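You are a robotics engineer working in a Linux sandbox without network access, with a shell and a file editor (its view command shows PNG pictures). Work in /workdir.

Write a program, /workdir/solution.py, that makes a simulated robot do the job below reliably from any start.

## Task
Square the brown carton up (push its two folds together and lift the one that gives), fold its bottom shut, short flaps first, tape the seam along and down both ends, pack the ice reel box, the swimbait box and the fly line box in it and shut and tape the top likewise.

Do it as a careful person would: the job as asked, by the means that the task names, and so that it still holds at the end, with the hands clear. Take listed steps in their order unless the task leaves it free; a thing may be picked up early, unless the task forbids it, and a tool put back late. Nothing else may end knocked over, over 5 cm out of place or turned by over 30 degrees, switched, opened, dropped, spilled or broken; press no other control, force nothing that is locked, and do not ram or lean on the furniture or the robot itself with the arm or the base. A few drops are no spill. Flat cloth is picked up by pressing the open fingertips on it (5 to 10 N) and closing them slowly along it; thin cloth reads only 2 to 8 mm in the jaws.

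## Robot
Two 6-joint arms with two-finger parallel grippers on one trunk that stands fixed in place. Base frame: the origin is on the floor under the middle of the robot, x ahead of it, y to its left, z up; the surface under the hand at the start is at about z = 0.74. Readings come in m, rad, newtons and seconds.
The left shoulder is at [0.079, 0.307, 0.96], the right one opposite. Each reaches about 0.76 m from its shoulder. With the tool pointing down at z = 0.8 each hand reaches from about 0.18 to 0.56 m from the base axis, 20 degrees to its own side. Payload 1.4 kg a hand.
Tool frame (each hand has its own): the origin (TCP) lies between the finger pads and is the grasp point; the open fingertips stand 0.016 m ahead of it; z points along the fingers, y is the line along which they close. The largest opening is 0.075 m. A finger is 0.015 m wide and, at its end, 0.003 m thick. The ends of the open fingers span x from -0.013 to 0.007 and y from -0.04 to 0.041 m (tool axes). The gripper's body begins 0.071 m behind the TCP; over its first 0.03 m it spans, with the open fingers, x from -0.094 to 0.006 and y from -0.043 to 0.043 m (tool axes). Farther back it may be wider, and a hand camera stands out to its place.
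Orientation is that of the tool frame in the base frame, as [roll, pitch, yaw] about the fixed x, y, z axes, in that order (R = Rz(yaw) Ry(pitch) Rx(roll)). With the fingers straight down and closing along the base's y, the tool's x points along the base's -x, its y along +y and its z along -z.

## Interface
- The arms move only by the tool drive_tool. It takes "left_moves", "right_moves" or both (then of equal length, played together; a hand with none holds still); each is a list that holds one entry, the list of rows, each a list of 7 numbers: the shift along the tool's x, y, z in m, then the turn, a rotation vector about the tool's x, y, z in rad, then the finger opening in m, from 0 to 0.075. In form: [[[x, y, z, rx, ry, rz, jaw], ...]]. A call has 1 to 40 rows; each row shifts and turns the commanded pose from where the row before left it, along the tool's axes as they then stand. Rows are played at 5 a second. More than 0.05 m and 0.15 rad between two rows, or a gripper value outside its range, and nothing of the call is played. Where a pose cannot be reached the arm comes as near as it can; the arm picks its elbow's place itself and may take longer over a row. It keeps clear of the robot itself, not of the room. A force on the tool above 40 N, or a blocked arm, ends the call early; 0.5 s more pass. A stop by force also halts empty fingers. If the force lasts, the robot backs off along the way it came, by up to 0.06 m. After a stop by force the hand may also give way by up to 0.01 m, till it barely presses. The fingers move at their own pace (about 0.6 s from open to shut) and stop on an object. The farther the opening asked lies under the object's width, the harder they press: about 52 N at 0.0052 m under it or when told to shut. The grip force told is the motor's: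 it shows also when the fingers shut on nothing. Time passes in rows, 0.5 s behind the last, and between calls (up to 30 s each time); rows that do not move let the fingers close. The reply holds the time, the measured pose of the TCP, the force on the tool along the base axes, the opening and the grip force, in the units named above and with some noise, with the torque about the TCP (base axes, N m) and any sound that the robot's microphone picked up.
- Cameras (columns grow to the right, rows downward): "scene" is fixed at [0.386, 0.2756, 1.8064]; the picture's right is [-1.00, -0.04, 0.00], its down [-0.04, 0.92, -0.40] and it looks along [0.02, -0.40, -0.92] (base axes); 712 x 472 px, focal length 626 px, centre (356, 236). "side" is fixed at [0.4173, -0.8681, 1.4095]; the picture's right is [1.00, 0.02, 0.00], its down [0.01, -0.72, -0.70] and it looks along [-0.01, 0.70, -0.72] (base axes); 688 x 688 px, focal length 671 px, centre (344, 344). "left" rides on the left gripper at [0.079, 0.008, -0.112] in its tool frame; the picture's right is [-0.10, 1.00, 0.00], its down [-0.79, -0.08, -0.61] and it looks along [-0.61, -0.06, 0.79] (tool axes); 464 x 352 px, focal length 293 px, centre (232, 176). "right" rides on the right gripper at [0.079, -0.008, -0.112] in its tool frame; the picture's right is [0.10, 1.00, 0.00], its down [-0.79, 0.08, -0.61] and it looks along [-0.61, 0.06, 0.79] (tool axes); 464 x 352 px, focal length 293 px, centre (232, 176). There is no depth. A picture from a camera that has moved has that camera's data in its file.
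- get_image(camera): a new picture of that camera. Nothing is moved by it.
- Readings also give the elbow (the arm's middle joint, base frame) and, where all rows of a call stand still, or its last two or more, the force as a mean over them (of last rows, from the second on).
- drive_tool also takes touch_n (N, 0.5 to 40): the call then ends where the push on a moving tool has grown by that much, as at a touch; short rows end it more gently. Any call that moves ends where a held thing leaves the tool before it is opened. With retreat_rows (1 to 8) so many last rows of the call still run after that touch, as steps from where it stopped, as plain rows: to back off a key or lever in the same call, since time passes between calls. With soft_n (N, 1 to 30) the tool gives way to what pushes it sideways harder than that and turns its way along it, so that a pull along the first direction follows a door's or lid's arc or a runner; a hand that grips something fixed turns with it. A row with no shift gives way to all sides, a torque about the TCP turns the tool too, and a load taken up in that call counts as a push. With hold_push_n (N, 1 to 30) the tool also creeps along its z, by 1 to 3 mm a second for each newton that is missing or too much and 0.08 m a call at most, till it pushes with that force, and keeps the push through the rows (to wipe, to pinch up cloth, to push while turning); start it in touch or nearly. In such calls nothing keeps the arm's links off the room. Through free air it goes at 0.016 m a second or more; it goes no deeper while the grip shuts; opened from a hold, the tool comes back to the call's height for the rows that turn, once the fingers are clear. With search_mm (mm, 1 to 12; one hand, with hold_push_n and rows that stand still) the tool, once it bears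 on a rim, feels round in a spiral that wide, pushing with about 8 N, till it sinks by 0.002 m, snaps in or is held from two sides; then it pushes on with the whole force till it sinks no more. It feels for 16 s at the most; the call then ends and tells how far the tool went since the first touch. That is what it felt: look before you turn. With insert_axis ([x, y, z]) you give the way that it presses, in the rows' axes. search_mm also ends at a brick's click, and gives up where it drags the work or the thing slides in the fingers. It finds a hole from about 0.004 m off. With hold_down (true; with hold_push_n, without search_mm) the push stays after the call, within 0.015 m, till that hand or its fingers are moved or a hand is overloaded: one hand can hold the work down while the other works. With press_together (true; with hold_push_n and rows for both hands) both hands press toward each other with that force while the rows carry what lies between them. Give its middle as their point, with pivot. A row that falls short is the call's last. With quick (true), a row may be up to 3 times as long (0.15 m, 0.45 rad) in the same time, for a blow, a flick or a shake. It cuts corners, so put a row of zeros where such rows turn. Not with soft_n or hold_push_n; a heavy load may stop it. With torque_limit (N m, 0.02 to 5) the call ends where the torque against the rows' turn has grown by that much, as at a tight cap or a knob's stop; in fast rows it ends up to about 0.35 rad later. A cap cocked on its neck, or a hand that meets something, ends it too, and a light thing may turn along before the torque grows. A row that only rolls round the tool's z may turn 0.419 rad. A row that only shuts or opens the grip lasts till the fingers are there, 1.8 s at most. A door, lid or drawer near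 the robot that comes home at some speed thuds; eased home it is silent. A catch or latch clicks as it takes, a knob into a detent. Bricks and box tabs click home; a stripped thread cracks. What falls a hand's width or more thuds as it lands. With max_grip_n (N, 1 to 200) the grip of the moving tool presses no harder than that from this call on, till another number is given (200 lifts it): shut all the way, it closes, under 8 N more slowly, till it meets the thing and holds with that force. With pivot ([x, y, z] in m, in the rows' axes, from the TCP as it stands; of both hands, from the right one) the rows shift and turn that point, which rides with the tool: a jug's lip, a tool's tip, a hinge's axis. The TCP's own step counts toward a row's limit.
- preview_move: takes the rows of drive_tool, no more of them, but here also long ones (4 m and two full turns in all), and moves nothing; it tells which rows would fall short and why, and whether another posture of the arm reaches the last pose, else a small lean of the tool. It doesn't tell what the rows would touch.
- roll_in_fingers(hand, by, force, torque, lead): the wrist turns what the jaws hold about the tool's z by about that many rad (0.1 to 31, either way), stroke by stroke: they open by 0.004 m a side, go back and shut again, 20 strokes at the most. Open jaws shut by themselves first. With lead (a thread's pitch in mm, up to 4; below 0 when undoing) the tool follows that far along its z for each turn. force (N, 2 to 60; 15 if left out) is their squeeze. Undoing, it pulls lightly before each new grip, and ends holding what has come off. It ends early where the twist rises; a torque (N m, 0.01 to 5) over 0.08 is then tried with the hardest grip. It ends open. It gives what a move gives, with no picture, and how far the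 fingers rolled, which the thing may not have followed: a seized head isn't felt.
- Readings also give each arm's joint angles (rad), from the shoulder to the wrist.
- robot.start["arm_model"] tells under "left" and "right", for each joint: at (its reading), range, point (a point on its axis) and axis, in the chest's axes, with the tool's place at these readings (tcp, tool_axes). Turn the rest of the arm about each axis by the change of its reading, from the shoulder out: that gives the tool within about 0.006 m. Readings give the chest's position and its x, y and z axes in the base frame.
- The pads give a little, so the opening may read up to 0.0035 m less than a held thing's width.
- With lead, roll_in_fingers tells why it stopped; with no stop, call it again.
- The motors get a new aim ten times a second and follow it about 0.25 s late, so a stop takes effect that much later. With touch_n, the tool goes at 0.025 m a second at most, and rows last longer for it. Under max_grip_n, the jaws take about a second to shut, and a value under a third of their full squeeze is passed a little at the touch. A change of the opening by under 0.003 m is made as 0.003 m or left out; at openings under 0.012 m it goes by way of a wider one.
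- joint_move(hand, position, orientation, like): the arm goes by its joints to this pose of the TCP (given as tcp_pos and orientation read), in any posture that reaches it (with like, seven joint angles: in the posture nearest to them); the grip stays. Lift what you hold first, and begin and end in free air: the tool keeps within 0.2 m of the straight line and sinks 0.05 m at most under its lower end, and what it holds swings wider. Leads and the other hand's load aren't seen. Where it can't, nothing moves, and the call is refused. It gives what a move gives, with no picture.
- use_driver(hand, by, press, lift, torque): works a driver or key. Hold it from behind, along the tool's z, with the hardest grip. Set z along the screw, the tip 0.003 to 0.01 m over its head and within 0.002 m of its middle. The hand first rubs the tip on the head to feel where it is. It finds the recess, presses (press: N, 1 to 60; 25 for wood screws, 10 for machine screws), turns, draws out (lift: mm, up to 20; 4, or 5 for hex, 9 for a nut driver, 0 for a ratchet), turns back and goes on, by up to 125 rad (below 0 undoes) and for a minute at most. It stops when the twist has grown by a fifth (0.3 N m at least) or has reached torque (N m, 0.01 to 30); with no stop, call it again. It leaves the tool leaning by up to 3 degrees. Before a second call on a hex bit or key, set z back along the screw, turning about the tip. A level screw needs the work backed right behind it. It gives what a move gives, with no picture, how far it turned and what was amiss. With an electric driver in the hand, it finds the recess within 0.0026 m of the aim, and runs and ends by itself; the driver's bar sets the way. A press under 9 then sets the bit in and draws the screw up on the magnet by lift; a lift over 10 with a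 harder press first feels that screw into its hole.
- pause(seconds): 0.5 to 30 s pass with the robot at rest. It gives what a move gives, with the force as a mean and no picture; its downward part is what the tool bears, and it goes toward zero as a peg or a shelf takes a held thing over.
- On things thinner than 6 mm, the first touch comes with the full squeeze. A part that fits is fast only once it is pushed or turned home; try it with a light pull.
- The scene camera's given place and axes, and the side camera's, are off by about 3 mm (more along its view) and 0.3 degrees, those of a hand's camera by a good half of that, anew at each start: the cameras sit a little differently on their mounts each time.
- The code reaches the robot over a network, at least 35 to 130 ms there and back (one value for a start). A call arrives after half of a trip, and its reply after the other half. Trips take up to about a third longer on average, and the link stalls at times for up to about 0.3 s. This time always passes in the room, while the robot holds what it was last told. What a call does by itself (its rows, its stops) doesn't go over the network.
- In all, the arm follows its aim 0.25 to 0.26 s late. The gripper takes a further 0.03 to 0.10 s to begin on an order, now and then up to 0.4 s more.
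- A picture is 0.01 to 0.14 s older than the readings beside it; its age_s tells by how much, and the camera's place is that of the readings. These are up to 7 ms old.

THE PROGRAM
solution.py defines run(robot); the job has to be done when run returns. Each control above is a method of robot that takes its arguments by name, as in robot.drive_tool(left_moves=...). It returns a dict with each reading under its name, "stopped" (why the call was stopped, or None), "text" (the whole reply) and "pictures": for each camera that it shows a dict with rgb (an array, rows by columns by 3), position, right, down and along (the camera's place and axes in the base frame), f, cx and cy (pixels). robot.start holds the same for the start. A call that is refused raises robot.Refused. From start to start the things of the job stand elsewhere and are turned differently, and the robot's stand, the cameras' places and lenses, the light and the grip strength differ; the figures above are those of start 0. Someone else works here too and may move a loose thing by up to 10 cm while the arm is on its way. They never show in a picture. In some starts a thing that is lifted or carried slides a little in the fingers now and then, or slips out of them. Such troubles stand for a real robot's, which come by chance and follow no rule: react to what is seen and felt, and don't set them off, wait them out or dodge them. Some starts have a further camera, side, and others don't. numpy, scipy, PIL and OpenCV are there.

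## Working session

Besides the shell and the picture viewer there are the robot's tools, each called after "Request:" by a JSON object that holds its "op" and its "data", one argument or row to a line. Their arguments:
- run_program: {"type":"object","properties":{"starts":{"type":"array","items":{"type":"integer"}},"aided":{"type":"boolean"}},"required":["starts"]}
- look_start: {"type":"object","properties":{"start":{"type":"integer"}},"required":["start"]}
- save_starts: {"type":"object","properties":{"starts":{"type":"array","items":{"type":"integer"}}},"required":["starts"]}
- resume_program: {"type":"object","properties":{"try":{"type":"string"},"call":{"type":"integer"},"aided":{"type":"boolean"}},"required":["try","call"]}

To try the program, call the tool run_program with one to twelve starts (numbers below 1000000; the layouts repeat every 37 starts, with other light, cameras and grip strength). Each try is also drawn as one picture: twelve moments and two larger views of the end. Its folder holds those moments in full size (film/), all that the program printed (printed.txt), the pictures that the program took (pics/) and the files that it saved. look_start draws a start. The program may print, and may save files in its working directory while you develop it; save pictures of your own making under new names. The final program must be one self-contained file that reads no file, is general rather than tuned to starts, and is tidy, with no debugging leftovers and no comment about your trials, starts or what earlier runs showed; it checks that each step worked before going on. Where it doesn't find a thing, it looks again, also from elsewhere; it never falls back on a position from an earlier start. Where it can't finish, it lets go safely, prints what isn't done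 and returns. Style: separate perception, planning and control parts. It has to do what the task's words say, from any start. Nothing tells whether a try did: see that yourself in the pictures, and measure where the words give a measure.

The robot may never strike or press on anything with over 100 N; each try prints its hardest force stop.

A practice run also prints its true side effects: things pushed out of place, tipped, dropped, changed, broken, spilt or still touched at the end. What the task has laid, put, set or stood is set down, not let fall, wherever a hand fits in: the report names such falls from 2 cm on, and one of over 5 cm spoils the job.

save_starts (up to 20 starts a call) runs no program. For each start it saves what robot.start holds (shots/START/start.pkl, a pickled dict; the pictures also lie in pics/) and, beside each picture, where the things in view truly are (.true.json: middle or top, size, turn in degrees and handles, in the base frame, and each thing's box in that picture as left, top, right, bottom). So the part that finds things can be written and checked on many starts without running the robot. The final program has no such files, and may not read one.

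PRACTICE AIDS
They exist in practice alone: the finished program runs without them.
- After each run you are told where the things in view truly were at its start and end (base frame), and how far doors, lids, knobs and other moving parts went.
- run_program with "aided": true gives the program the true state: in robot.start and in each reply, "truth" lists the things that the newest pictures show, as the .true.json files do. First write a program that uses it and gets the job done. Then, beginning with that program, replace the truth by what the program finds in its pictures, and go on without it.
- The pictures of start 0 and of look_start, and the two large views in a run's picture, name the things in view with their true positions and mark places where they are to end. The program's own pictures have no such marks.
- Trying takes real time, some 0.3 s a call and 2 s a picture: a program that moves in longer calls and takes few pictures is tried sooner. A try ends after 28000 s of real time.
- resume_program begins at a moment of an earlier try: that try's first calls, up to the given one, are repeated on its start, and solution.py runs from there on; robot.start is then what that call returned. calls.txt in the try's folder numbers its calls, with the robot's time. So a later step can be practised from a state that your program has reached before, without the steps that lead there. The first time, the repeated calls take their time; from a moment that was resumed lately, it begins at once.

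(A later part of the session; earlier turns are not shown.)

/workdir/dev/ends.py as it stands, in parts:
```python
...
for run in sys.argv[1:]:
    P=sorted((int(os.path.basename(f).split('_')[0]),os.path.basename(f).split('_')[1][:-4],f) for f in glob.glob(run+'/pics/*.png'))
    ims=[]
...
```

View /workdir/v/b.jpg

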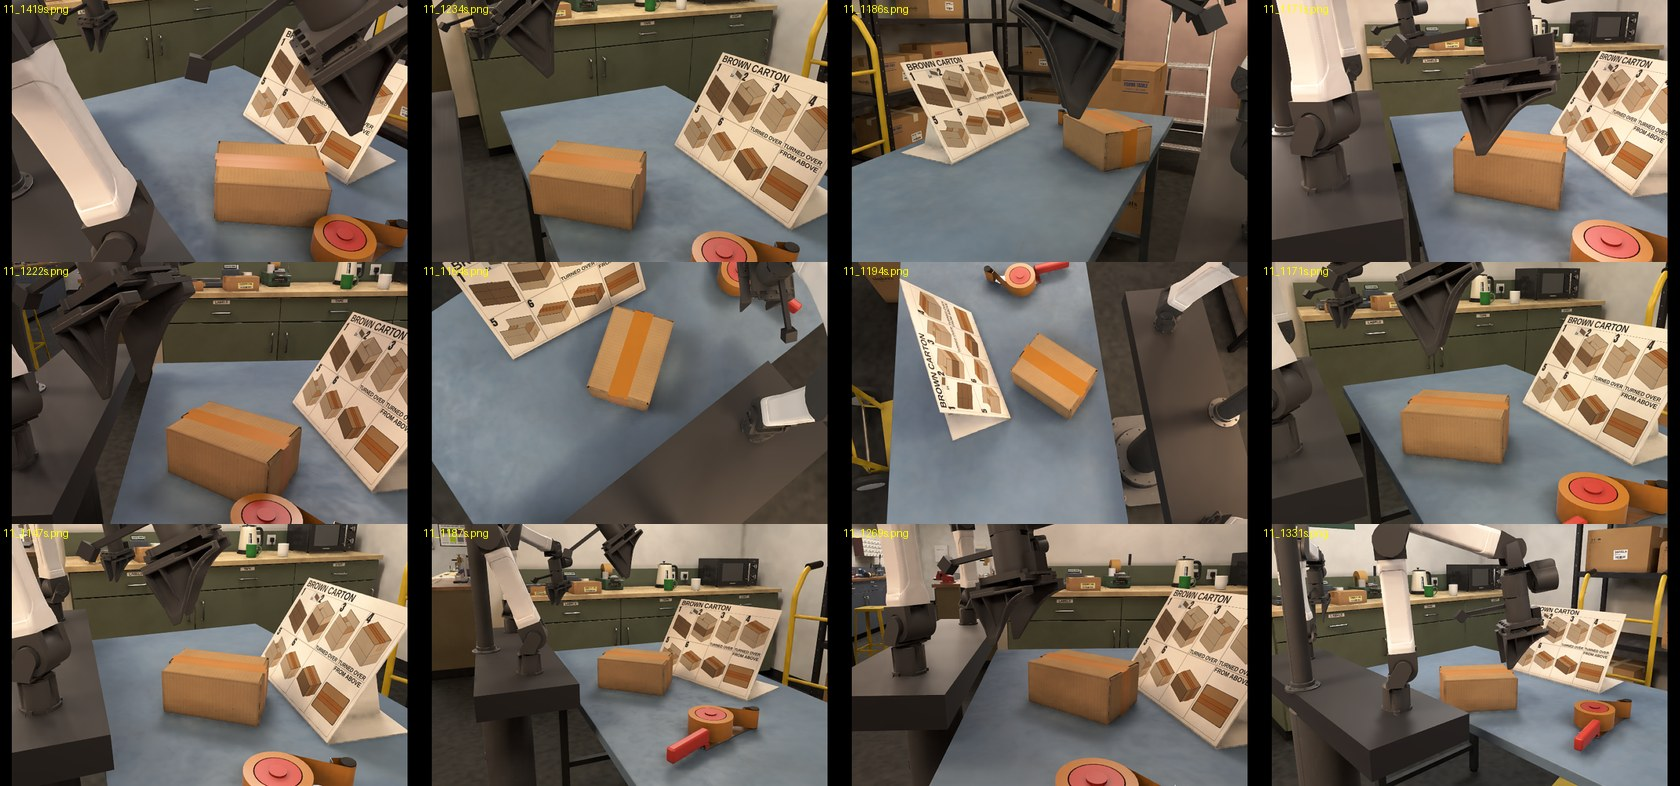

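```bash
cd /workdir && cat > dev/inside.py <<'P'
"""inside.py run... : the latest hand picture that shows all three box colours -> v/c.jpg"""
import sys,glob,os,cv2,numpy as np
ims=[]
for run in sys.argv[1:]:
    P=sorted((int(os.path.basename(f).split('_')[0]),f) for f in glob.glob(run+'/pics/*.png') if 'left' in f or 'right' in f)
    C=[]
    for n,f in P[len(P)//2:]:
        im=cv2.imread(f);h,s,v=cv2.cvtColor(im,cv2.COLOR_BGR2HSV).astype(int).transpose(2,0,1)
        brown=((h<19)&(h>5)&(s>80)&(v>40)).astype(np.uint8)
        near=cv2.blur(brown.astype(np.float32),(141,141))>.3
        y=((h>=19)&(h<30)&(s>190)&(v>70)&near).sum();g=((h>50)&(h<85)&(s>110)&(v>30)&near).sum();b=((h>100)&(h<125)&(s>150)&(v>30)&near).sum()
        C.append((n,f,(y,g,b)))
    good=[c for c in C if min(c[2])>25] or [max(C,key=lambda c:min(c[2]))]
    good=[c for c in good if c[0]>good[-1][0]-90]
    n,f,cnt=max(good,key=lambda c:min(c[2]))
    im=cv2.resize(cv2.imread(f),(400,303));cv2.putText(im,f'{run.split("start")[1]} pic {n}/{P[-1][0]}',(3,14),0,.5,(0,255,255));ims.append(im)
while len(ims)%4: ims.append(np.zeros_like(ims[0]))
cv2.imwrite('/workdir/v/c.jpg',np.vstack([np.hstack(ims[i:i+4]) for i in range(0,len(ims),4)]),[1,88])
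P
python3 dev/inside.py runs/125_start{264,376,299,284,287,290,259,260,261,263,266,267}
```

```text
(no output)
```

View /workdir/v/c.jpg

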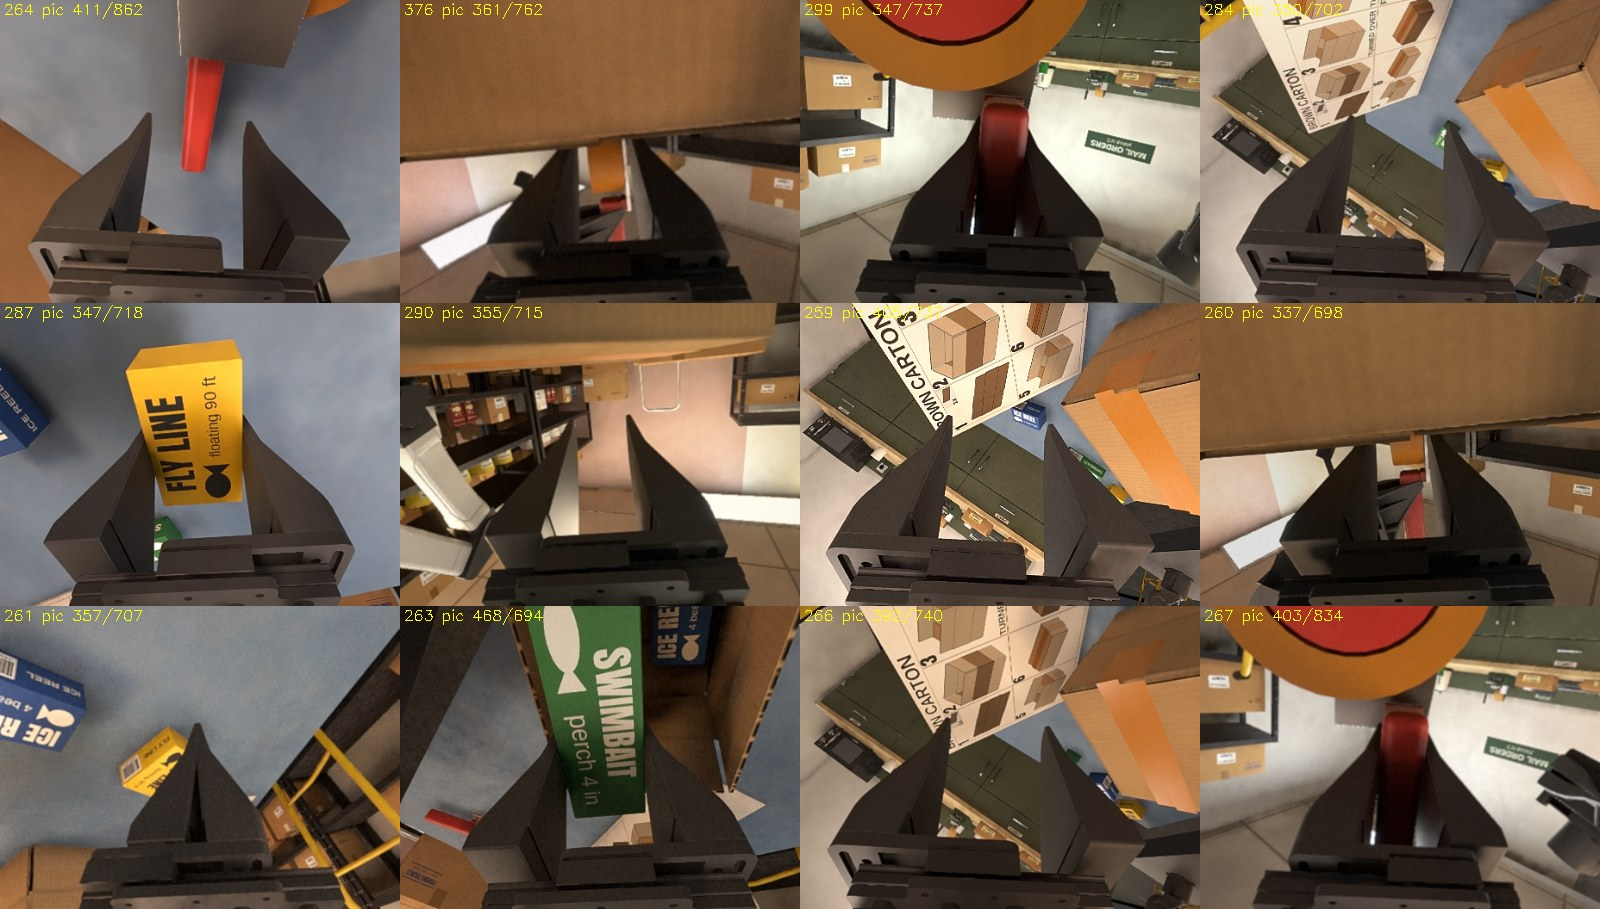

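```bash
cd /workdir && grep -n "^PACKING\|^ITEMS" -A3 src/*.py | head; cat > dev/inside.py <<'P'
"""inside.py run... : the hand pictures after the last box was let go -> v/c.jpg"""
import sys,glob,os,cv2,numpy as np
ims=[]
for run in sys.argv[1:]:
    P=sorted((int(os.path.basename(f).split('_')[0]),f) for f in glob.glob(run+'/pics/*.png') if 'left' in f or 'right' in f)
    last=None
    for k,(n,f) in enumerate(P):
        if k<len(P)//2: continue
        im=cv2.imread(f)[40:200,190:290];h,s,v=cv2.cvtColor(im,cv2.COLOR_BGR2HSV).astype(int).transpose(2,0,1)
        y=((h>=18)&(h<30)&(s>200)&(v>100)).mean()
        if y>.3: last=k
    for n,f in P[last:last+2]:
        im=cv2.imread(f);im=(255*(im/255)**.7).astype(np.uint8)
        im=cv2.resize(im,(280,212),interpolation=cv2.INTER_AREA);cv2.putText(im,f'{run.split("start")[1]} pic {n}',(3,14),0,.5,(0,255,255));ims.append(im)
while len(ims)%6: ims.append(np.zeros_like(ims[0]))
cv2.imwrite('/workdir/v/c.jpg',np.vstack([np.hstack(ims[i:i+6]) for i in range(0,len(ims),6)]),[1,88])
P
python3 dev/inside.py runs/125_start{264,376,299,284,287,290,259,260,261,263,266,267}
```

```text
src/22_shapes.py:14:ITEMS = {"ice reel box": ("blue", (0.085, 0.056, 0.04)),
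src/22_shapes.py-15-         "fly line box": ("yellow", (0.09, 0.052, 0.035)),
src/22_shapes.py-16-         "swimbait box": ("green", (0.125, 0.045, 0.03))}
src/22_shapes.py-17-HANDLE, ROLL, ROLLER = vec(-0.091, -0.017, 0), vec(0.036, 0.0085, 0), vec(0.1415, -0.0505, 0)
--
src/46_plan_items.py:9:PACKING = {"ice reel box": upright(0.029 * Y, 0),
src/46_plan_items.py-10-           "swimbait box": upright(-0.034 * Y, 0),
src/46_plan_items.py-11-           "fly line box": upright(0.016 * Y, SHUT)}
src/46_plan_items.py-12-
--
```

View /workdir/v/c.jpg

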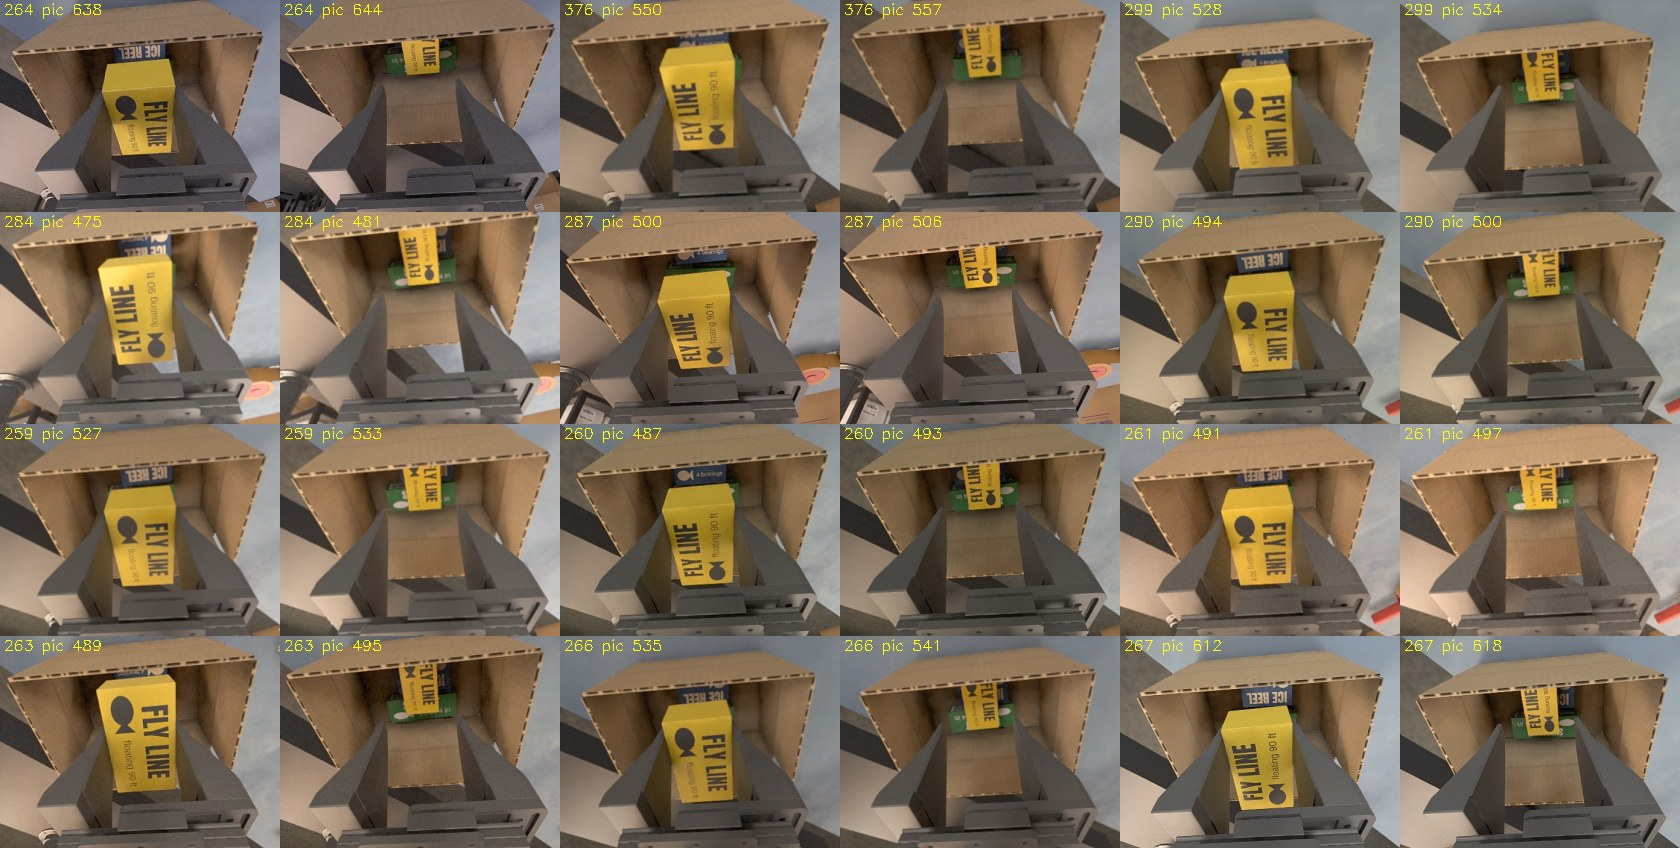

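```bash
cd /workdir; grep -nE "open\(|pickle|truth|imwrite|\.save|import |print\(|time\.|TODO|debug|trial|earlier run" solution.py; sed -n 1,30p solution.py
```

```text
6:import contextlib
7:import copy
8:import functools
9:import itertools
10:import re
12:import cv2
13:import numpy as np
14:from scipy import ndimage
15:from scipy.linalg import block_diag
16:from scipy.spatial import ConvexHull
17:from scipy.spatial.transform import Rotation
508:    """A way by the joints with its detours cut, a few joints at a time."""
517:        trial = part + random.choice([0, 0.4, 1], 6) * (np.linspace(part[0], part[-1], len(part)) - part)
518:        if length(trial) < length(part) - 0.002 and is_open(trial):
519:            line[first:last + 1] = trial
531:    def is_open(line):
542:    if is_open(joint_line(*ends)):
550:        if is_open(joint_line(branch[-1], joints)):
553:                if is_open(joint_line(joints, twig[-1])):
841:        def misses(trial):
842:            self.take(trial[:count])
843:            carton.frame = nudged(start, trial[count:count + 3])
906:    def seen(trial):
907:        variant = shape(trial[:count])
910:    def misses(trial):
911:        blocks = seen(trial)
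2878:                print("trying again:", mishap)
3410:            print(f"Giving up: {trouble}. Not done:", ", ".join(name for name, _ in steps[index:]) + ".")
3412:    print("The carton is packed and taped shut.")
"""Square a flat carton up, shut and tape its bottom, pack three boxes in it, then shut and tape its top.

The parts, in order: geometry and the models of arms and things; perception, which fits those models to pictures;
planning, which rates candidate moves; and control, which plays them and checks what has come of each.
"""
import contextlib
import copy
import functools
import itertools
import re

import cv2
import numpy as np
from scipy import ndimage
from scipy.linalg import block_diag
from scipy.spatial import ConvexHull
from scipy.spatial.transform import Rotation

# ----------------------------------------------------------------------------------------------
# Geometry: poses are 4 x 4 matrices in the base frame (or stacks of them), lengths in m, angles in rad
# ----------------------------------------------------------------------------------------------

X, Y, Z = np.eye(3)
DEG = np.pi / 180
HANDS = ("left", "right")
SIDE = {"left": 1.0, "right": -1.0}
OTHER = {"left": "right", "right": "left"}


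def vec(*values):
```

Request:
{"op": "run_program", "data": {
  "starts": [268,269,270,271,272,273,274,275,276,277,278,279]
}}

```text
start 268: the program ran to its end; ended at 1427 s after 834 calls; force stops 0; side effects: none; picture: runs/126_start268/film.png
truly, at the start (base frame, m): brown carton middle [0.477, -0.096, 0.742], turned -111.0 degrees; ice reel box middle [0.335, 0.179, 0.76], turned -136.0 degrees; brown carton inside top [0.435, -0.08, 0.818], turned -111.0 degrees; swimbait box middle [0.46, 0.145, 0.755], turned -95.0 degrees; fly line box middle [0.587, 0.093, 0.757], turned -47.0 degrees; brown carton back bottom flap middle [0.341, -0.204, 0.751], turned to 0.0 degrees (shut 90.0, open 0.0); brown carton right bottom flap middle [0.332, -0.239, 0.744], turned to -0.0 degrees (shut 90.0, open 0.0); brown carton back wall middle [0.424, -0.236, 0.751], turned to 178.0 degrees (shut 90.0, open 0.0); brown carton right wall middle [0.411, -0.269, 0.744], turned to 2.0 degrees (shut 90.0, open 0.0); brown carton front bottom flap middle [0.394, -0.064, 0.742], turned to 0.0 degrees (shut 90.0, open 0.0); brown carton left bottom flap middle [0.41, -0.033, 0.748], turned to 0.0 degrees (shut 90.0, open 0.0); brown carton back top flap middle [0.507, -0.268, 0.751], turned to 0.0 degrees (shut 90.0, open 0.0); brown carton left wall middle [0.489, -0.063, 0.748], turned to 2.0 degrees (shut 90.0, open 0.0); brown carton right top flap middle [0.491, -0.299, 0.744], turned to -0.0 degrees (shut 90.0, open 0.0); brown carton front top flap middle [0.56, -0.127, 0.742], turned to 0.0 degrees (shut 90.0, open 0.0); brown carton left top flap middle [0.569, -0.093, 0.748], turned to 0.0 degrees (shut 90.0, open 0.0)
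truly, at the end (base frame, m): brown carton middle [0.467, -0.122, 0.792], turned -40.0 degrees; brown carton back top flap middle [0.398, -0.214, 0.843], turned to 90.3 degrees (shut 90.0, open 0.0); brown carton back wall middle [0.373, -0.244, 0.792], turned to 92.6 degrees (shut 90.0, open 0.0); red tape gun middle [0.464, -0.497, 0.769], turned 10.0 degrees; brown carton left top flap middle [0.365, -0.134, 0.839], turned to 90.1 degrees (shut 90.0, open 0.0); brown carton front top flap middle [0.442, -0.151, 0.843], turned to 90.3 degrees (shut 90.0, open 0.0)
truly, parts that move: brown carton back bottom flap turns from 90 (shut) to 0 (open) degrees: 0 at the start, 0 to 90.3 on the way, 90 at the end; brown carton right bottom flap turns from 90 (shut) to 0 (open) degrees: -0 at the start, -0.6 to 147.4 on the way, 89.7 at the end; brown carton back wall turns from 90 (shut) to 0 (open) degrees: 178 at the start, 45 to 178 on the way, 92.6 at the end; brown carton right wall turns from 90 (shut) to 0 (open) degrees: 2 at the start, 2 to 135 on the way, 87.4 at the end; brown carton front bottom flap turns from 90 (shut) to 0 (open) degrees: 0 at the start, -0.3 to 90.4 on the way, 90 at the end; brown carton left bottom flap turns from 90 (shut) to 0 (open) degrees: 0 at the start, -5.3 to 151.3 on the way, 89.7 at the end; brown carton back top flap turns from 90 (shut) to 0 (open) degrees: 0 at the start, -1.6 to 90.4 on the way, 90.3 at the end; brown carton left wall turns from 90 (shut) to 0 (open) degrees: 2 at the start, 2 to 135 on the way, 87.4 at the end
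trying again: the left hand has met something on its way down
trying again: the left hand has met something on its way down
trying again: the ice reel box has slipped out of the fingers
trying again: the grip has missed the ice reel box
The carton is packed and taped shut.

start 269: the program ran to its end; ended at 1237 s after 697 calls; force stops 0; side effects: none; picture: runs/126_start269/film.png
truly, at the start (base frame, m): ice reel box middle [0.396, 0.038, 0.76], turned 149.0 degrees; brown carton inside top [0.447, -0.168, 0.818], turned -111.0 degrees; swimbait box middle [0.576, 0.132, 0.755], turned -10.0 degrees; fly line box middle [0.527, 0.005, 0.757], turned 15.0 degrees; brown carton back bottom flap middle [0.352, -0.292, 0.751], turned to 0.0 degrees (shut 90.0, open 0.0); brown carton right bottom flap middle [0.343, -0.326, 0.744], turned to -0.0 degrees (shut 90.0, open 0.0); brown carton back wall middle [0.435, -0.324, 0.751], turned to 178.0 degrees (shut 90.0, open 0.0); brown carton right wall middle [0.422, -0.357, 0.744], turned to 2.0 degrees (shut 90.0, open 0.0); brown carton left bottom flap middle [0.422, -0.12, 0.748], turned to 0.0 degrees (shut 90.0, open 0.0); brown carton front bottom flap middle [0.406, -0.152, 0.742], turned to 0.0 degrees (shut 90.0, open 0.0); brown carton left wall middle [0.501, -0.151, 0.748], turned to 2.0 degrees (shut 90.0, open 0.0); brown carton back top flap middle [0.518, -0.355, 0.751], turned to 0.0 degrees (shut 90.0, open 0.0); brown carton right top flap middle [0.501, -0.387, 0.744], turned to -0.0 degrees (shut 90.0, open 0.0); brown carton front top flap middle [0.571, -0.216, 0.742], turned to 0.0 degrees (shut 90.0, open 0.0); brown carton left top flap middle [0.58, -0.181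, 0.748], turned to 0.0 degrees (shut 90.0, open 0.0); red tape gun middle [0.464, -0.546, 0.769], turned 10.0 degrees
truly, at the end (base frame, m): brown carton middle [0.471, -0.125, 0.792], turned -42.0 degrees; brown carton back top flap middle [0.399, -0.216, 0.843], turned to 90.3 degrees (shut 90.0, open 0.0); brown carton back wall middle [0.373, -0.244, 0.792], turned to 92.6 degrees (shut 90.0, open 0.0); red tape gun middle [0.466, -0.551, 0.769], turned 10.0 degrees; brown carton right top flap middle [0.476, -0.235, 0.839], turned to 90.3 degrees (shut 90.0, open 0.0)
truly, parts that move: brown carton back bottom flap turns from 90 (shut) to 0 (open) degrees: 0 at the start, 0 to 90.3 on the way, 90 at the end; brown carton right bottom flap turns from 90 (shut) to 0 (open) degrees: -0 at the start, -0 to 148.4 on the way, 89.7 at the end; brown carton back wall turns from 90 (shut) to 0 (open) degrees: 178 at the start, 45 to 178 on the way, 92.6 at the end; brown carton right wall turns from 90 (shut) to 0 (open) degrees: 2 at the start, 2 to 135 on the way, 87.4 at the end; brown carton left bottom flap turns from 90 (shut) to 0 (open) degrees: 0 at the start, -5.5 to 146 on the way, 89.7 at the end; brown carton front bottom flap turns from 90 (shut) to 0 (open) degrees: 0 at the start, 0 to 90.3 on the way, 90 at the end; brown carton left wall turns from 90 (shut) to 0 (open) degrees: 2 at the start, 2 to 135 on the way, 87.4 at the end; brown carton back top flap turns from 90 (shut) to 0 (open) degrees: 0 at the start, -0.8 to 90.3 on the way, 90.3 at the end
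The carton is packed and taped shut.

start 270: the program ran to its end; ended at 1123 s after 611 calls; force stops 0; side effects: none; picture: runs/126_start270/film.png
truly, at the start (base frame, m): brown carton middle [0.394, -0.026, 0.742], turned -102.0 degrees; ice reel box middle [0.506, 0.219, 0.76], turned -69.0 degrees; brown carton inside top [0.35, -0.017, 0.818], turned -102.0 degrees; swimbait box middle [0.316, 0.266, 0.755], turned -180.0 degrees; fly line box middle [0.603, 0.153, 0.757], turned 104.0 degrees; brown carton front bottom flap middle [0.307, -0.008, 0.742], turned to 0.0 degrees (shut 90.0, open 0.0); brown carton left bottom flap middle [0.318, 0.026, 0.748], turned to 0.0 degrees (shut 90.0, open 0.0); brown carton back bottom flap middle [0.276, -0.154, 0.751], turned to 0.0 degrees (shut 90.0, open 0.0); brown carton left wall middle [0.401, 0.008, 0.748], turned to 2.0 degrees (shut 90.0, open 0.0); brown carton right bottom flap middle [0.273, -0.19, 0.744], turned to -0.0 degrees (shut 90.0, open 0.0); brown carton back wall middle [0.363, -0.173, 0.751], turned to 178.0 degrees (shut 90.0, open 0.0); brown carton right wall middle [0.356, -0.207, 0.744], turned to 2.0 degrees (shut 90.0, open 0.0); brown carton front top flap middle [0.481, -0.044, 0.742], turned to 0.0 degrees (shut 90.0, open 0.0); brown carton left top flap middle [0.484, -0.009, 0.748], turned to 0.0 degrees (shut 90.0, open 0.0); brown carton back top flap middle [0.45, -0.191, 0.751], turned to 0.0 degrees (shut 90.0, open 0.0); brown carton right top flap middle [0.439, -0.224, 0.744], turned to -0.0 degrees (shut 90.0, open 0.0)
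truly, at the end (base frame, m): brown carton middle [0.468, -0.124, 0.792], turned -40.0 degrees; red tape gun middle [0.415, -0.448, 0.769], turned 11.0 degrees; brown carton back wall middle [0.375, -0.247, 0.792], turned to 92.6 degrees (shut 90.0, open 0.0); brown carton back top flap middle [0.399, -0.217, 0.843], turned to 90.3 degrees (shut 90.0, open 0.0); brown carton right top flap middle [0.477, -0.234, 0.839], turned to 90.1 degrees (shut 90.0, open 0.0); brown carton left top flap middle [0.366, -0.137, 0.839], turned to 90.2 degrees (shut 90.0, open 0.0); brown carton right wall middle [0.507, -0.257, 0.792], turned to 87.4 degrees (shut 90.0, open 0.0); brown carton front top flap middle [0.443, -0.154, 0.843], turned to 90.3 degrees (shut 90.0, open 0.0)
truly, parts that move: brown carton front bottom flap turns from 90 (shut) to 0 (open) degrees: 0 at the start, -1.5 to 90.3 on the way, 90 at the end; brown carton left bottom flap turns from 90 (shut) to 0 (open) degrees: 0 at the start, -5.3 to 147 on the way, 89.7 at the end; brown carton back bottom flap turns from 90 (shut) to 0 (open) degrees: 0 at the start, 0 to 90.3 on the way, 90 at the end; brown carton left wall turns from 90 (shut) to 0 (open) degrees: 2 at the start, 2 to 135 on the way, 87.4 at the end; brown carton right bottom flap turns from 90 (shut) to 0 (open) degrees: -0 at the start, -0 to 146.8 on the way, 89.7 at the end; brown carton back wall turns from 90 (shut) to 0 (open) degrees: 178 at the start, 45 to 178 on the way, 92.6 at the end; brown carton right wall turns from 90 (shut) to 0 (open) degrees: 2 at the start, 2 to 135 on the way, 87.4 at the end; brown carton front top flap turns from 90 (shut) to 0 (open) degrees: 0 at the start, 0 to 90.3 on the way, 90.3 at the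 end
The carton is packed and taped shut.

start 271: the program ran to its end; ended at 1393 s after 763 calls; force stops 0; side effects: none; picture: runs/126_start271/film.png
truly, at the start (base frame, m): brown carton middle [0.459, -0.231, 0.742], turned -54.0 degrees; ice reel box middle [0.444, -0.024, 0.76], turned 14.0 degrees; brown carton inside top [0.423, -0.257, 0.818], turned -54.0 degrees; swimbait box middle [0.473, 0.074, 0.755], turned 161.0 degrees; fly line box middle [0.664, -0.047, 0.757], turned 0.0 degrees; brown carton left bottom flap middle [0.37, -0.252, 0.748], turned to 0.0 degrees (shut 90.0, open 0.0); brown carton front bottom flap middle [0.387, -0.283, 0.742], turned to 0.0 degrees (shut 90.0, open 0.0); brown carton left wall middle [0.439, -0.203, 0.748], turned to 2.0 degrees (shut 90.0, open 0.0); brown carton left top flap middle [0.508, -0.153, 0.748], turned to 0.0 degrees (shut 90.0, open 0.0); brown carton front top flap middle [0.532, -0.18, 0.742], turned to 0.0 degrees (shut 90.0, open 0.0); brown carton back bottom flap middle [0.474, -0.405, 0.751], turned to 0.0 degrees (shut 90.0, open 0.0); brown carton back wall middle [0.546, -0.353, 0.751], turned to 178.0 degrees (shut 90.0, open 0.0); brown carton right bottom flap middle [0.498, -0.431, 0.744], turned to -0.0 degrees (shut 90.0, open 0.0); brown carton back top flap middle [0.619, -0.302, 0.751], turned to 0.0 degrees (shut 90.0, open 0.0)
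truly, at the end (base frame, m): brown carton middle [0.464, -0.11, 0.792], turned -39.0 degrees; brown carton back top flap middle [0.397, -0.204, 0.843], turned to 90.3 degrees (shut 90.0, open 0.0); brown carton back wall middle [0.373, -0.234, 0.792], turned to 92.6 degrees (shut 90.0, open 0.0); brown carton right top flap middle [0.475, -0.22, 0.839], turned to 90.1 degrees (shut 90.0, open 0.0); red tape gun middle [0.513, -0.599, 0.769], turned 10.0 degrees; brown carton left top flap middle [0.362, -0.125, 0.839], turned to 90.2 degrees (shut 90.0, open 0.0); brown carton right wall middle [0.506, -0.242, 0.792], turned to 87.4 degrees (shut 90.0, open 0.0); brown carton front top flap middle [0.44, -0.14, 0.843], turned to 90.3 degrees (shut 90.0, open 0.0)
truly, parts that move: brown carton left bottom flap turns from 90 (shut) to 0 (open) degrees: 0 at the start, -5.2 to 147.4 on the way, 89.7 at the end; brown carton front bottom flap turns from 90 (shut) to 0 (open) degrees: 0 at the start, 0 to 90.3 on the way, 90 at the end; brown carton left wall turns from 90 (shut) to 0 (open) degrees: 2 at the start, 2 to 135 on the way, 87.4 at the end; brown carton left top flap turns from 90 (shut) to 0 (open) degrees: 0 at the start, 0 to 146.7 on the way, 90.2 at the end; brown carton front top flap turns from 90 (shut) to 0 (open) degrees: 0 at the start, 0 to 90.3 on the way, 90.3 at the end; brown carton back bottom flap turns from 90 (shut) to 0 (open) degrees: 0 at the start, 0 to 90.3 on the way, 90 at the end; brown carton back wall turns from 90 (shut) to 0 (open) degrees: 178 at the start, 45 to 178 on the way, 92.6 at the end; brown carton right bottom flap turns from 90 (shut) to 0 (open) degrees: -0 at the start, -0 to 148.1 on the way, 89.7 at the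 end
The carton is packed and taped shut.

start 272: the program ran to its end; ended at 1440 s after 816 calls; force stops 0; side effects: none; picture: runs/126_start272/film.png
truly, at the start (base frame, m): brown carton middle [0.276, -0.104, 0.742], turned -73.0 degrees; ice reel box middle [0.213, 0.13, 0.76], turned -167.0 degrees; brown carton inside top [0.233, -0.117, 0.818], turned -73.0 degrees; swimbait box middle [0.317, 0.164, 0.755], turned 105.0 degrees; fly line box middle [0.433, 0.229, 0.757], turned -36.0 degrees; brown carton back top flap middle [0.405, -0.22, 0.751], turned to 0.0 degrees (shut 90.0, open 0.0); brown carton back wall middle [0.32, -0.247, 0.751], turned to 178.0 degrees (shut 90.0, open 0.0); brown carton right top flap middle [0.412, -0.255, 0.744], turned to -0.0 degrees (shut 90.0, open 0.0); brown carton front top flap middle [0.36, -0.077, 0.742], turned to 0.0 degrees (shut 90.0, open 0.0); brown carton left top flap middle [0.346, -0.045, 0.748], turned to 0.0 degrees (shut 90.0, open 0.0); brown carton left wall middle [0.265, -0.07, 0.748], turned to 2.0 degrees (shut 90.0, open 0.0); brown carton back bottom flap middle [0.236, -0.273, 0.751], turned to 0.0 degrees (shut 90.0, open 0.0); brown carton front bottom flap middle [0.191, -0.13, 0.742], turned to 0.0 degrees (shut 90.0, open 0.0); brown carton left bottom flap middle [0.184, -0.095, 0.748], turned to 0.0 degrees (shut 90.0, open 0.0); carton leaflet middle [0.639, -0.217, 0.873], turned -91.0 degrees; red tape gun middle [0.364, -0.546, 0.769], turned 10.0 degrees
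truly, at the end (base frame, m): brown carton middle [0.442, -0.137, 0.792], turned -54.0 degrees; red tape gun middle [0.37, -0.553, 0.769], turned 23.0 degrees; brown carton back top flap middle [0.352, -0.21, 0.843], turned to 90.3 degrees (shut 90.0, open 0.0); brown carton back wall middle [0.321, -0.232, 0.792], turned to 92.6 degrees (shut 90.0, open 0.0); brown carton right top flap middle [0.423, -0.246, 0.839], turned to 90.0 degrees (shut 90.0, open 0.0); brown carton right wall middle [0.446, -0.276, 0.792], turned to 87.4 degrees (shut 90.0, open 0.0); brown carton front top flap middle [0.411, -0.16, 0.843], turned to 90.3 degrees (shut 90.0, open 0.0); brown carton left top flap middle [0.34, -0.124, 0.839], turned to 90.0 degrees (shut 90.0, open 0.0); brown carton front bottom flap middle [0.411, -0.16, 0.742], turned to 90.0 degrees (shut 90.0, open 0.0); brown carton left wall middle [0.316, -0.094, 0.792], turned to 87.4 degrees (shut 90.0, open 0.0); carton leaflet middle [0.639, -0.217, 0.873], turned -91.0 degrees
truly, parts that move: brown carton back top flap turns from 90 (shut) to 0 (open) degrees: 0 at the start, -1.3 to 90.3 on the way, 90.3 at the end; brown carton back wall turns from 90 (shut) to 0 (open) degrees: 178 at the start, 45 to 178 on the way, 92.6 at the end; brown carton right top flap turns from 90 (shut) to 0 (open) degrees: -0 at the start, -5.2 to 145.3 on the way, 90 at the end; brown carton front top flap turns from 90 (shut) to 0 (open) degrees: 0 at the start, 0 to 90.3 on the way, 90.3 at the end; brown carton left top flap turns from 90 (shut) to 0 (open) degrees: 0 at the start, 0 to 143.6 on the way, 90 at the end; brown carton left wall turns from 90 (shut) to 0 (open) degrees: 2 at the start, 2 to 135 on the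 way, 87.4 at the end; brown carton back bottom flap turns from 90 (shut) to 0 (open) degrees: 0 at the start, -0.6 to 90.3 on the way, 90 at the end; brown carton front bottom flap turns from 90 (shut) to 0 (open) degrees: 0 at the start, -1.5 to 90.3 on the way, 90 at the end
trying again: left hand out of reach, approached as far as the arm can: row 9 (row 9: the arm would meet the other arm; short by 0.003 m and 0.105 rad)
The carton is packed and taped shut.

start 273: the program ran to its end; ended at 1137 s after 670 calls; force stops 0; side effects: none; picture: runs/126_start273/film.png
truly, at the start (base frame, m): brown carton middle [0.372, -0.064, 0.742], turned -92.0 degrees; ice reel box middle [0.549, 0.236, 0.76], turned -57.0 degrees; brown carton inside top [0.327, -0.062, 0.818], turned -92.0 degrees; swimbait box middle [0.433, 0.18, 0.755], turned 68.0 degrees; fly line box middle [0.56, 0.12, 0.757], turned 0.0 degrees; brown carton front bottom flap middle [0.283, -0.06, 0.742], turned to 0.0 degrees (shut 90.0, open 0.0); brown carton back bottom flap middle [0.277, -0.21, 0.751], turned to 0.0 degrees (shut 90.0, open 0.0); brown carton left bottom flap middle [0.288, -0.025, 0.748], turned to 0.0 degrees (shut 90.0, open 0.0); brown carton back wall middle [0.366, -0.214, 0.751], turned to 178.0 degrees (shut 90.0, open 0.0); brown carton left wall middle [0.373, -0.029, 0.748], turned to 2.0 degrees (shut 90.0, open 0.0); brown carton right bottom flap middle [0.28, -0.245, 0.744], turned to -0.0 degrees (shut 90.0, open 0.0); brown carton right wall middle [0.365, -0.249, 0.744], turned to 2.0 degrees (shut 90.0, open 0.0); brown carton front top flap middle [0.46, -0.067, 0.742], turned to 0.0 degrees (shut 90.0, open 0.0); brown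 carton back top flap middle [0.455, -0.217, 0.751], turned to 0.0 degrees (shut 90.0, open 0.0); brown carton left top flap middle [0.458, -0.032, 0.748], turned to 0.0 degrees (shut 90.0, open 0.0); brown carton right top flap middle [0.45, -0.252, 0.744], turned to -0.0 degrees (shut 90.0, open 0.0)
truly, at the end (base frame, m): brown carton middle [0.474, -0.124, 0.792], turned -44.0 degrees; brown carton back top flap middle [0.398, -0.211, 0.843], turned to 90.3 degrees (shut 90.0, open 0.0); brown carton back wall middle [0.372, -0.238, 0.792], turned to 92.6 degrees (shut 90.0, open 0.0); brown carton right top flap middle [0.474, -0.234, 0.839], turned to 90.1 degrees (shut 90.0, open 0.0); red tape gun middle [0.462, -0.499, 0.769], turned 10.0 degrees; brown carton left top flap middle [0.371, -0.129, 0.839], turned to 90.0 degrees (shut 90.0, open 0.0); brown carton front top flap middle [0.447, -0.151, 0.843], turned to 90.3 degrees (shut 90.0, open 0.0); brown carton right wall middle [0.503, -0.259, 0.792], turned to 87.4 degrees (shut 90.0, open 0.0)
truly, parts that move: brown carton front bottom flap turns from 90 (shut) to 0 (open) degrees: 0 at the start, 0 to 90.4 on the way, 90 at the end; brown carton back bottom flap turns from 90 (shut) to 0 (open) degrees: 0 at the start, 0 to 90.3 on the way, 90 at the end; brown carton left bottom flap turns from 90 (shut) to 0 (open) degrees: 0 at the start, -5.3 to 148.7 on the way, 89.7 at the end; brown carton back wall turns from 90 (shut) to 0 (open) degrees: 178 at the start, 45 to 178 on the way, 92.6 at the end; brown carton left wall turns from 90 (shut) to 0 (open) degrees: 2 at the start, 2 to 135 on the way, 87.4 at the end; brown carton right bottom flap turns from 90 (shut) to 0 (open) degrees: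 -0 at the start, -0 to 148.3 on the way, 89.7 at the end; brown carton right wall turns from 90 (shut) to 0 (open) degrees: 2 at the start, 2 to 135 on the way, 87.4 at the end; brown carton front top flap turns from 90 (shut) to 0 (open) degrees: 0 at the start, 0 to 90.3 on the way, 90.3 at the end
The carton is packed and taped shut.

start 274: the program ran to its end; ended at 1163 s after 667 calls; force stops 0; side effects: none; picture: runs/126_start274/film.png
truly, at the start (base frame, m): brown carton middle [0.39, -0.045, 0.742], turned -90.0 degrees; ice reel box middle [0.463, 0.122, 0.76], turned -85.0 degrees; brown carton inside top [0.345, -0.045, 0.818], turned -90.0 degrees; swimbait box middle [0.456, 0.289, 0.755], turned -173.0 degrees; fly line box middle [0.561, 0.193, 0.757], turned -163.0 degrees; brown carton front bottom flap middle [0.301, -0.045, 0.742], turned to 0.0 degrees (shut 90.0, open 0.0); brown carton left bottom flap middle [0.305, -0.01, 0.748], turned to 0.0 degrees (shut 90.0, open 0.0); brown carton back bottom flap middle [0.301, -0.195, 0.751], turned to 0.0 degrees (shut 90.0, open 0.0); brown carton left wall middle [0.39, -0.01, 0.748], turned to 2.0 degrees (shut 90.0, open 0.0); brown carton right bottom flap middle [0.305, -0.23, 0.744], turned to -0.0 degrees (shut 90.0, open 0.0); brown carton back wall middle [0.39, -0.195, 0.751], turned to 178.0 degrees (shut 90.0, open 0.0); brown carton left top flap middle [0.475, -0.01, 0.748], turned to 0.0 degrees (shut 90.0, open 0.0); brown carton right wall middle [0.39, -0.23, 0.744], turned to 2.0 degrees (shut 90.0, open 0.0); brown carton front top flap middle [0.479, -0.045, 0.742], turned to 0.0 degrees (shut 90.0, open 0.0); brown carton back top flap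 middle [0.479, -0.195, 0.751], turned to 0.0 degrees (shut 90.0, open 0.0); brown carton right top flap middle [0.475, -0.23, 0.744], turned to -0.0 degrees (shut 90.0, open 0.0)
truly, at the end (base frame, m): brown carton middle [0.467, -0.124, 0.792], turned -39.0 degrees; red tape gun middle [0.416, -0.448, 0.769], turned 11.0 degrees; brown carton back wall middle [0.375, -0.247, 0.792], turned to 92.6 degrees (shut 90.0, open 0.0); brown carton back top flap middle [0.399, -0.217, 0.843], turned to 90.3 degrees (shut 90.0, open 0.0)
truly, parts that move: brown carton front bottom flap turns from 90 (shut) to 0 (open) degrees: 0 at the start, -1.5 to 90.3 on the way, 90 at the end; brown carton left bottom flap turns from 90 (shut) to 0 (open) degrees: 0 at the start, -5.2 to 149.1 on the way, 89.7 at the end; brown carton back bottom flap turns from 90 (shut) to 0 (open) degrees: 0 at the start, 0 to 90.3 on the way, 90 at the end; brown carton left wall turns from 90 (shut) to 0 (open) degrees: 2 at the start, 2 to 135 on the way, 87.4 at the end; brown carton right bottom flap turns from 90 (shut) to 0 (open) degrees: -0 at the start, -0.1 to 148 on the way, 89.7 at the end; brown carton back wall turns from 90 (shut) to 0 (open) degrees: 178 at the start, 45 to 178 on the way, 92.6 at the end; brown carton left top flap turns from 90 (shut) to 0 (open) degrees: 0 at the start, 0 to 143.6 on the way, 90 at the end; brown carton right wall turns from 90 (shut) to 0 (open) degrees: 2 at the start, 2 to 135 on the way, 87.4 at the end
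The carton is packed and taped shut.

start 275: the program ran to its end; ended at 1267 s after 776 calls; force stops 0; side effects: none; picture: runs/126_start275/film.png
truly, at the start (base frame, m): brown carton middle [0.499, -0.126, 0.742], turned -78.0 degrees; ice reel box middle [0.498, 0.075, 0.76], turned -73.0 degrees; brown carton inside top [0.455, -0.135, 0.818], turned -78.0 degrees; swimbait box middle [0.624, 0.073, 0.755], turned -47.0 degrees; fly line box middle [0.571, 0.24, 0.757], turned -104.0 degrees; brown carton left bottom flap middle [0.408, -0.11, 0.748], turned to 0.0 degrees (shut 90.0, open 0.0); brown carton front bottom flap middle [0.412, -0.145, 0.742], turned to 0.0 degrees (shut 90.0, open 0.0); brown carton left wall middle [0.491, -0.092, 0.748], turned to 2.0 degrees (shut 90.0, open 0.0); brown carton back bottom flap middle [0.444, -0.291, 0.751], turned to 0.0 degrees (shut 90.0, open 0.0); brown carton right bottom flap middle [0.455, -0.325, 0.744], turned to -0.0 degrees (shut 90.0, open 0.0); brown carton left top flap middle [0.574, -0.074, 0.748], turned to 0.0 degrees (shut 90.0, open 0.0); brown carton back wall middle [0.531, -0.272, 0.751], turned to 178.0 degrees (shut 90.0, open 0.0); brown carton right wall middle [0.538, -0.307, 0.744], turned to 2.0 degrees (shut 90.0, open 0.0); brown carton front top flap middle [0.586, -0.107, 0.742], turned to 0.0 degrees (shut 90.0, open 0.0); brown carton back top flap middle [0.618, -0.253, 0.751], turned to 0.0 degrees (shut 90.0, open 0.0); brown carton right top flap middle [0.621, -0.289, 0.744], turned to -0.0 degrees (shut 90.0, open 0.0)
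truly, at the end (base frame, m): brown carton middle [0.514, -0.125, 0.792], turned -39.0 degrees; brown carton back wall middle [0.423, -0.249, 0.792], turned to 92.6 degrees (shut 90.0, open 0.0)
truly, parts that move: brown carton left bottom flap turns from 90 (shut) to 0 (open) degrees: 0 at the start, -5.3 to 148.8 on the way, 89.7 at the end; brown carton front bottom flap turns from 90 (shut) to 0 (open) degrees: 0 at the start, -1.5 to 90.3 on the way, 90 at the end; brown carton left wall turns from 90 (shut) to 0 (open) degrees: 2 at the start, 2 to 135 on the way, 87.4 at the end; brown carton back bottom flap turns from 90 (shut) to 0 (open) degrees: 0 at the start, -0.2 to 90.3 on the way, 90 at the end; brown carton right bottom flap turns from 90 (shut) to 0 (open) degrees: -0 at the start, -0 to 149.4 on the way, 89.7 at the end; brown carton left top flap turns from 90 (shut) to 0 (open) degrees: 0 at the start, 0 to 147.8 on the way, 90 at the end; brown carton back wall turns from 90 (shut) to 0 (open) degrees: 178 at the start, 45 to 178 on the way, 92.6 at the end; brown carton right wall turns from 90 (shut) to 0 (open) degrees: 2 at the start, 2 to 135 on the way, 87.4 at the end
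trying again: the left hand has met something on its way down
trying again: left hand out of reach, approached as far as the arm can: row 8 (row 8: the arm can't take that pose from this posture; short by 0.01 m and 0.017 rad)
The carton is packed and taped shut.

start 276: the program ran to its end; ended at 1270 s after 725 calls; force stops 0; side effects: none; picture: runs/126_start276/film.png
truly, at the start (base frame, m): brown carton middle [0.311, -0.114, 0.742], turned -69.0 degrees; ice reel box middle [0.282, 0.111, 0.76], turned 175.0 degrees; brown carton inside top [0.27, -0.129, 0.818], turned -69.0 degrees; swimbait box middle [0.321, 0.254, 0.755], turned -82.0 degrees; fly line box middle [0.443, 0.109, 0.757], turned 125.0 degrees; brown carton back wall middle [0.364, -0.254, 0.751], turned to 178.0 degrees (shut 90.0, open 0.0); brown carton back bottom flap middle [0.281, -0.285, 0.751], turned to 0.0 degrees (shut 90.0, open 0.0); brown carton right wall middle [0.376, -0.287, 0.744], turned to 2.0 degrees (shut 90.0, open 0.0); brown carton back top flap middle [0.447, -0.223, 0.751], turned to 0.0 degrees (shut 90.0, open 0.0); brown carton left wall middle [0.299, -0.081, 0.748], turned to 2.0 degrees (shut 90.0, open 0.0); brown carton right bottom flap middle [0.297, -0.317, 0.744], turned to -0.0 degrees (shut 90.0, open 0.0); brown carton right top flap middle [0.456, -0.257, 0.744], turned to -0.0 degrees (shut 90.0, open 0.0); brown carton front bottom flap middle [0.228, -0.145, 0.742], turned to 0.0 degrees (shut 90.0, open 0.0); brown carton front top flap middle [0.395, -0.082, 0.742], turned to 0.0 degrees (shut 90.0, open 0.0); brown carton left top flap middle [0.379, -0.051, 0.748], turned to 0.0 degrees (shut 90.0, open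 0.0); brown carton left bottom flap middle [0.22, -0.11, 0.748], turned to 0.0 degrees (shut 90.0, open 0.0)
truly, at the end (base frame, m): brown carton middle [0.46, -0.12, 0.792], turned -37.0 degrees; red tape gun middle [0.372, -0.502, 0.769], turned 23.0 degrees; brown carton back top flap middle [0.395, -0.216, 0.843], turned to 90.3 degrees (shut 90.0, open 0.0); brown carton back wall middle [0.372, -0.246, 0.792], turned to 92.6 degrees (shut 90.0, open 0.0); brown carton right top flap middle [0.473, -0.229, 0.839], turned to 90.1 degrees (shut 90.0, open 0.0); brown carton left top flap middle [0.358, -0.137, 0.839], turned to 90.3 degrees (shut 90.0, open 0.0); brown carton front top flap middle [0.437, -0.15, 0.843], turned to 90.3 degrees (shut 90.0, open 0.0); brown carton right wall middle [0.504, -0.251, 0.792], turned to 87.4 degrees (shut 90.0, open 0.0)
truly, parts that move: brown carton back wall turns from 90 (shut) to 0 (open) degrees: 178 at the start, 45 to 178 on the way, 92.6 at the end; brown carton back bottom flap turns from 90 (shut) to 0 (open) degrees: 0 at the start, 0 to 90.3 on the way, 90 at the end; brown carton right wall turns from 90 (shut) to 0 (open) degrees: 2 at the start, 2 to 135 on the way, 87.4 at the end; brown carton back top flap turns from 90 (shut) to 0 (open) degrees: 0 at the start, -1.6 to 90.4 on the way, 90.3 at the end; brown carton left wall turns from 90 (shut) to 0 (open) degrees: 2 at the start, 2 to 135 on the way, 87.4 at the end; brown carton right bottom flap turns from 90 (shut) to 0 (open) degrees: -0 at the start, -0 to 145.9 on the way, 89.7 at the end; brown carton right top flap turns from 90 (shut) to 0 (open) degrees: -0 at the start, -5.3 to 148.5 on the way, 90.1 at the end; brown carton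 front bottom flap turns from 90 (shut) to 0 (open) degrees: 0 at the start, -1 to 90.3 on the way, 90 at the end
The carton is packed and taped shut.

start 277: the program ran to its end; ended at 1168 s after 691 calls; force stops 0; side effects: none; picture: runs/126_start277/film.png
truly, at the start (base frame, m): brown carton middle [0.49, 0.066, 0.742], turned -106.0 degrees; ice reel box middle [0.317, 0.181, 0.76], turned -147.0 degrees; brown carton inside top [0.447, 0.079, 0.818], turned -106.0 degrees; swimbait box middle [0.49, 0.278, 0.755], turned -155.0 degrees; fly line box middle [0.635, 0.219, 0.757], turned -172.0 degrees; brown carton back bottom flap middle [0.364, -0.054, 0.751], turned to 0.0 degrees (shut 90.0, open 0.0); brown carton back wall middle [0.45, -0.078, 0.751], turned to 178.0 degrees (shut 90.0, open 0.0); brown carton left bottom flap middle [0.418, 0.123, 0.748], turned to 0.0 degrees (shut 90.0, open 0.0); brown carton front bottom flap middle [0.405, 0.09, 0.742], turned to 0.0 degrees (shut 90.0, open 0.0); brown carton left wall middle [0.5, 0.1, 0.748], turned to 2.0 degrees (shut 90.0, open 0.0); brown carton back top flap middle [0.535, -0.102, 0.751], turned to 0.0 degrees (shut 90.0, open 0.0); brown carton front top flap middle [0.576, 0.043, 0.742], turned to 0.0 degrees (shut 90.0, open 0.0); brown carton left top flap middle [0.582, 0.077, 0.748], turned to 0.0 degrees (shut 90.0, open 0.0); red tape gun middle [0.464, -0.396, 0.769], turned 10.0 degrees
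truly, at the end (base frame, m): brown carton middle [0.472, -0.128, 0.792], turned -38.0 degrees; brown carton back wall middle [0.381, -0.252, 0.792], turned to 92.1 degrees (shut 90.0, open 0.0); brown carton back top flap middle [0.404, -0.222, 0.843], turned to 90.3 degrees (shut 90.0, open 0.0); red tape gun middle [0.466, -0.398, 0.769], turned 10.0 degrees; brown carton right top flap middle [0.483, -0.237, 0.839], turned to 90.1 degrees (shut 90.0, open 0.0); brown carton left top flap middle [0.369, -0.144, 0.839], turned to 90.0 degrees (shut 90.0, open 0.0); brown carton right wall middle [0.514, -0.26, 0.792], turned to 87.9 degrees (shut 90.0, open 0.0); brown carton front top flap middle [0.448, -0.158, 0.843], turned to 90.3 degrees (shut 90.0, open 0.0); brown carton left wall middle [0.338, -0.121, 0.792], turned to 87.9 degrees (shut 90.0, open 0.0); brown carton front bottom flap middle [0.448, -0.158, 0.742], turned to 90.0 degrees (shut 90.0, open 0.0)
truly, parts that move: brown carton back bottom flap turns from 90 (shut) to 0 (open) degrees: 0 at the start, 0 to 90.3 on the way, 90 at the end; brown carton back wall turns from 90 (shut) to 0 (open) degrees: 178 at the start, 45 to 178 on the way, 92.1 at the end; brown carton left bottom flap turns from 90 (shut) to 0 (open) degrees: 0 at the start, -5.3 to 146.7 on the way, 89.7 at the end; brown carton front bottom flap turns from 90 (shut) to 0 (open) degrees: 0 at the start, -5.7 to 90.3 on the way, 90 at the end; brown carton left wall turns from 90 (shut) to 0 (open) degrees: 2 at the start, 2 to 135 on the way, 87.9 at the end; brown carton back top flap turns from 90 (shut) to 0 (open) degrees: 0 at the start, -2 to 90.3 on the way, 90.3 at the end; brown carton front top flap turns from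 90 (shut) to 0 (open) degrees: 0 at the start, 0 to 90.3 on the way, 90.3 at the end; brown carton left top flap turns from 90 (shut) to 0 (open) degrees: 0 at the start, 0 to 143.6 on the way, 90 at the end
The carton is packed and taped shut.

start 278: the program ran to its end; ended at 1231 s after 667 calls; force stops 0; side effects: none; picture: runs/126_start278/film.png
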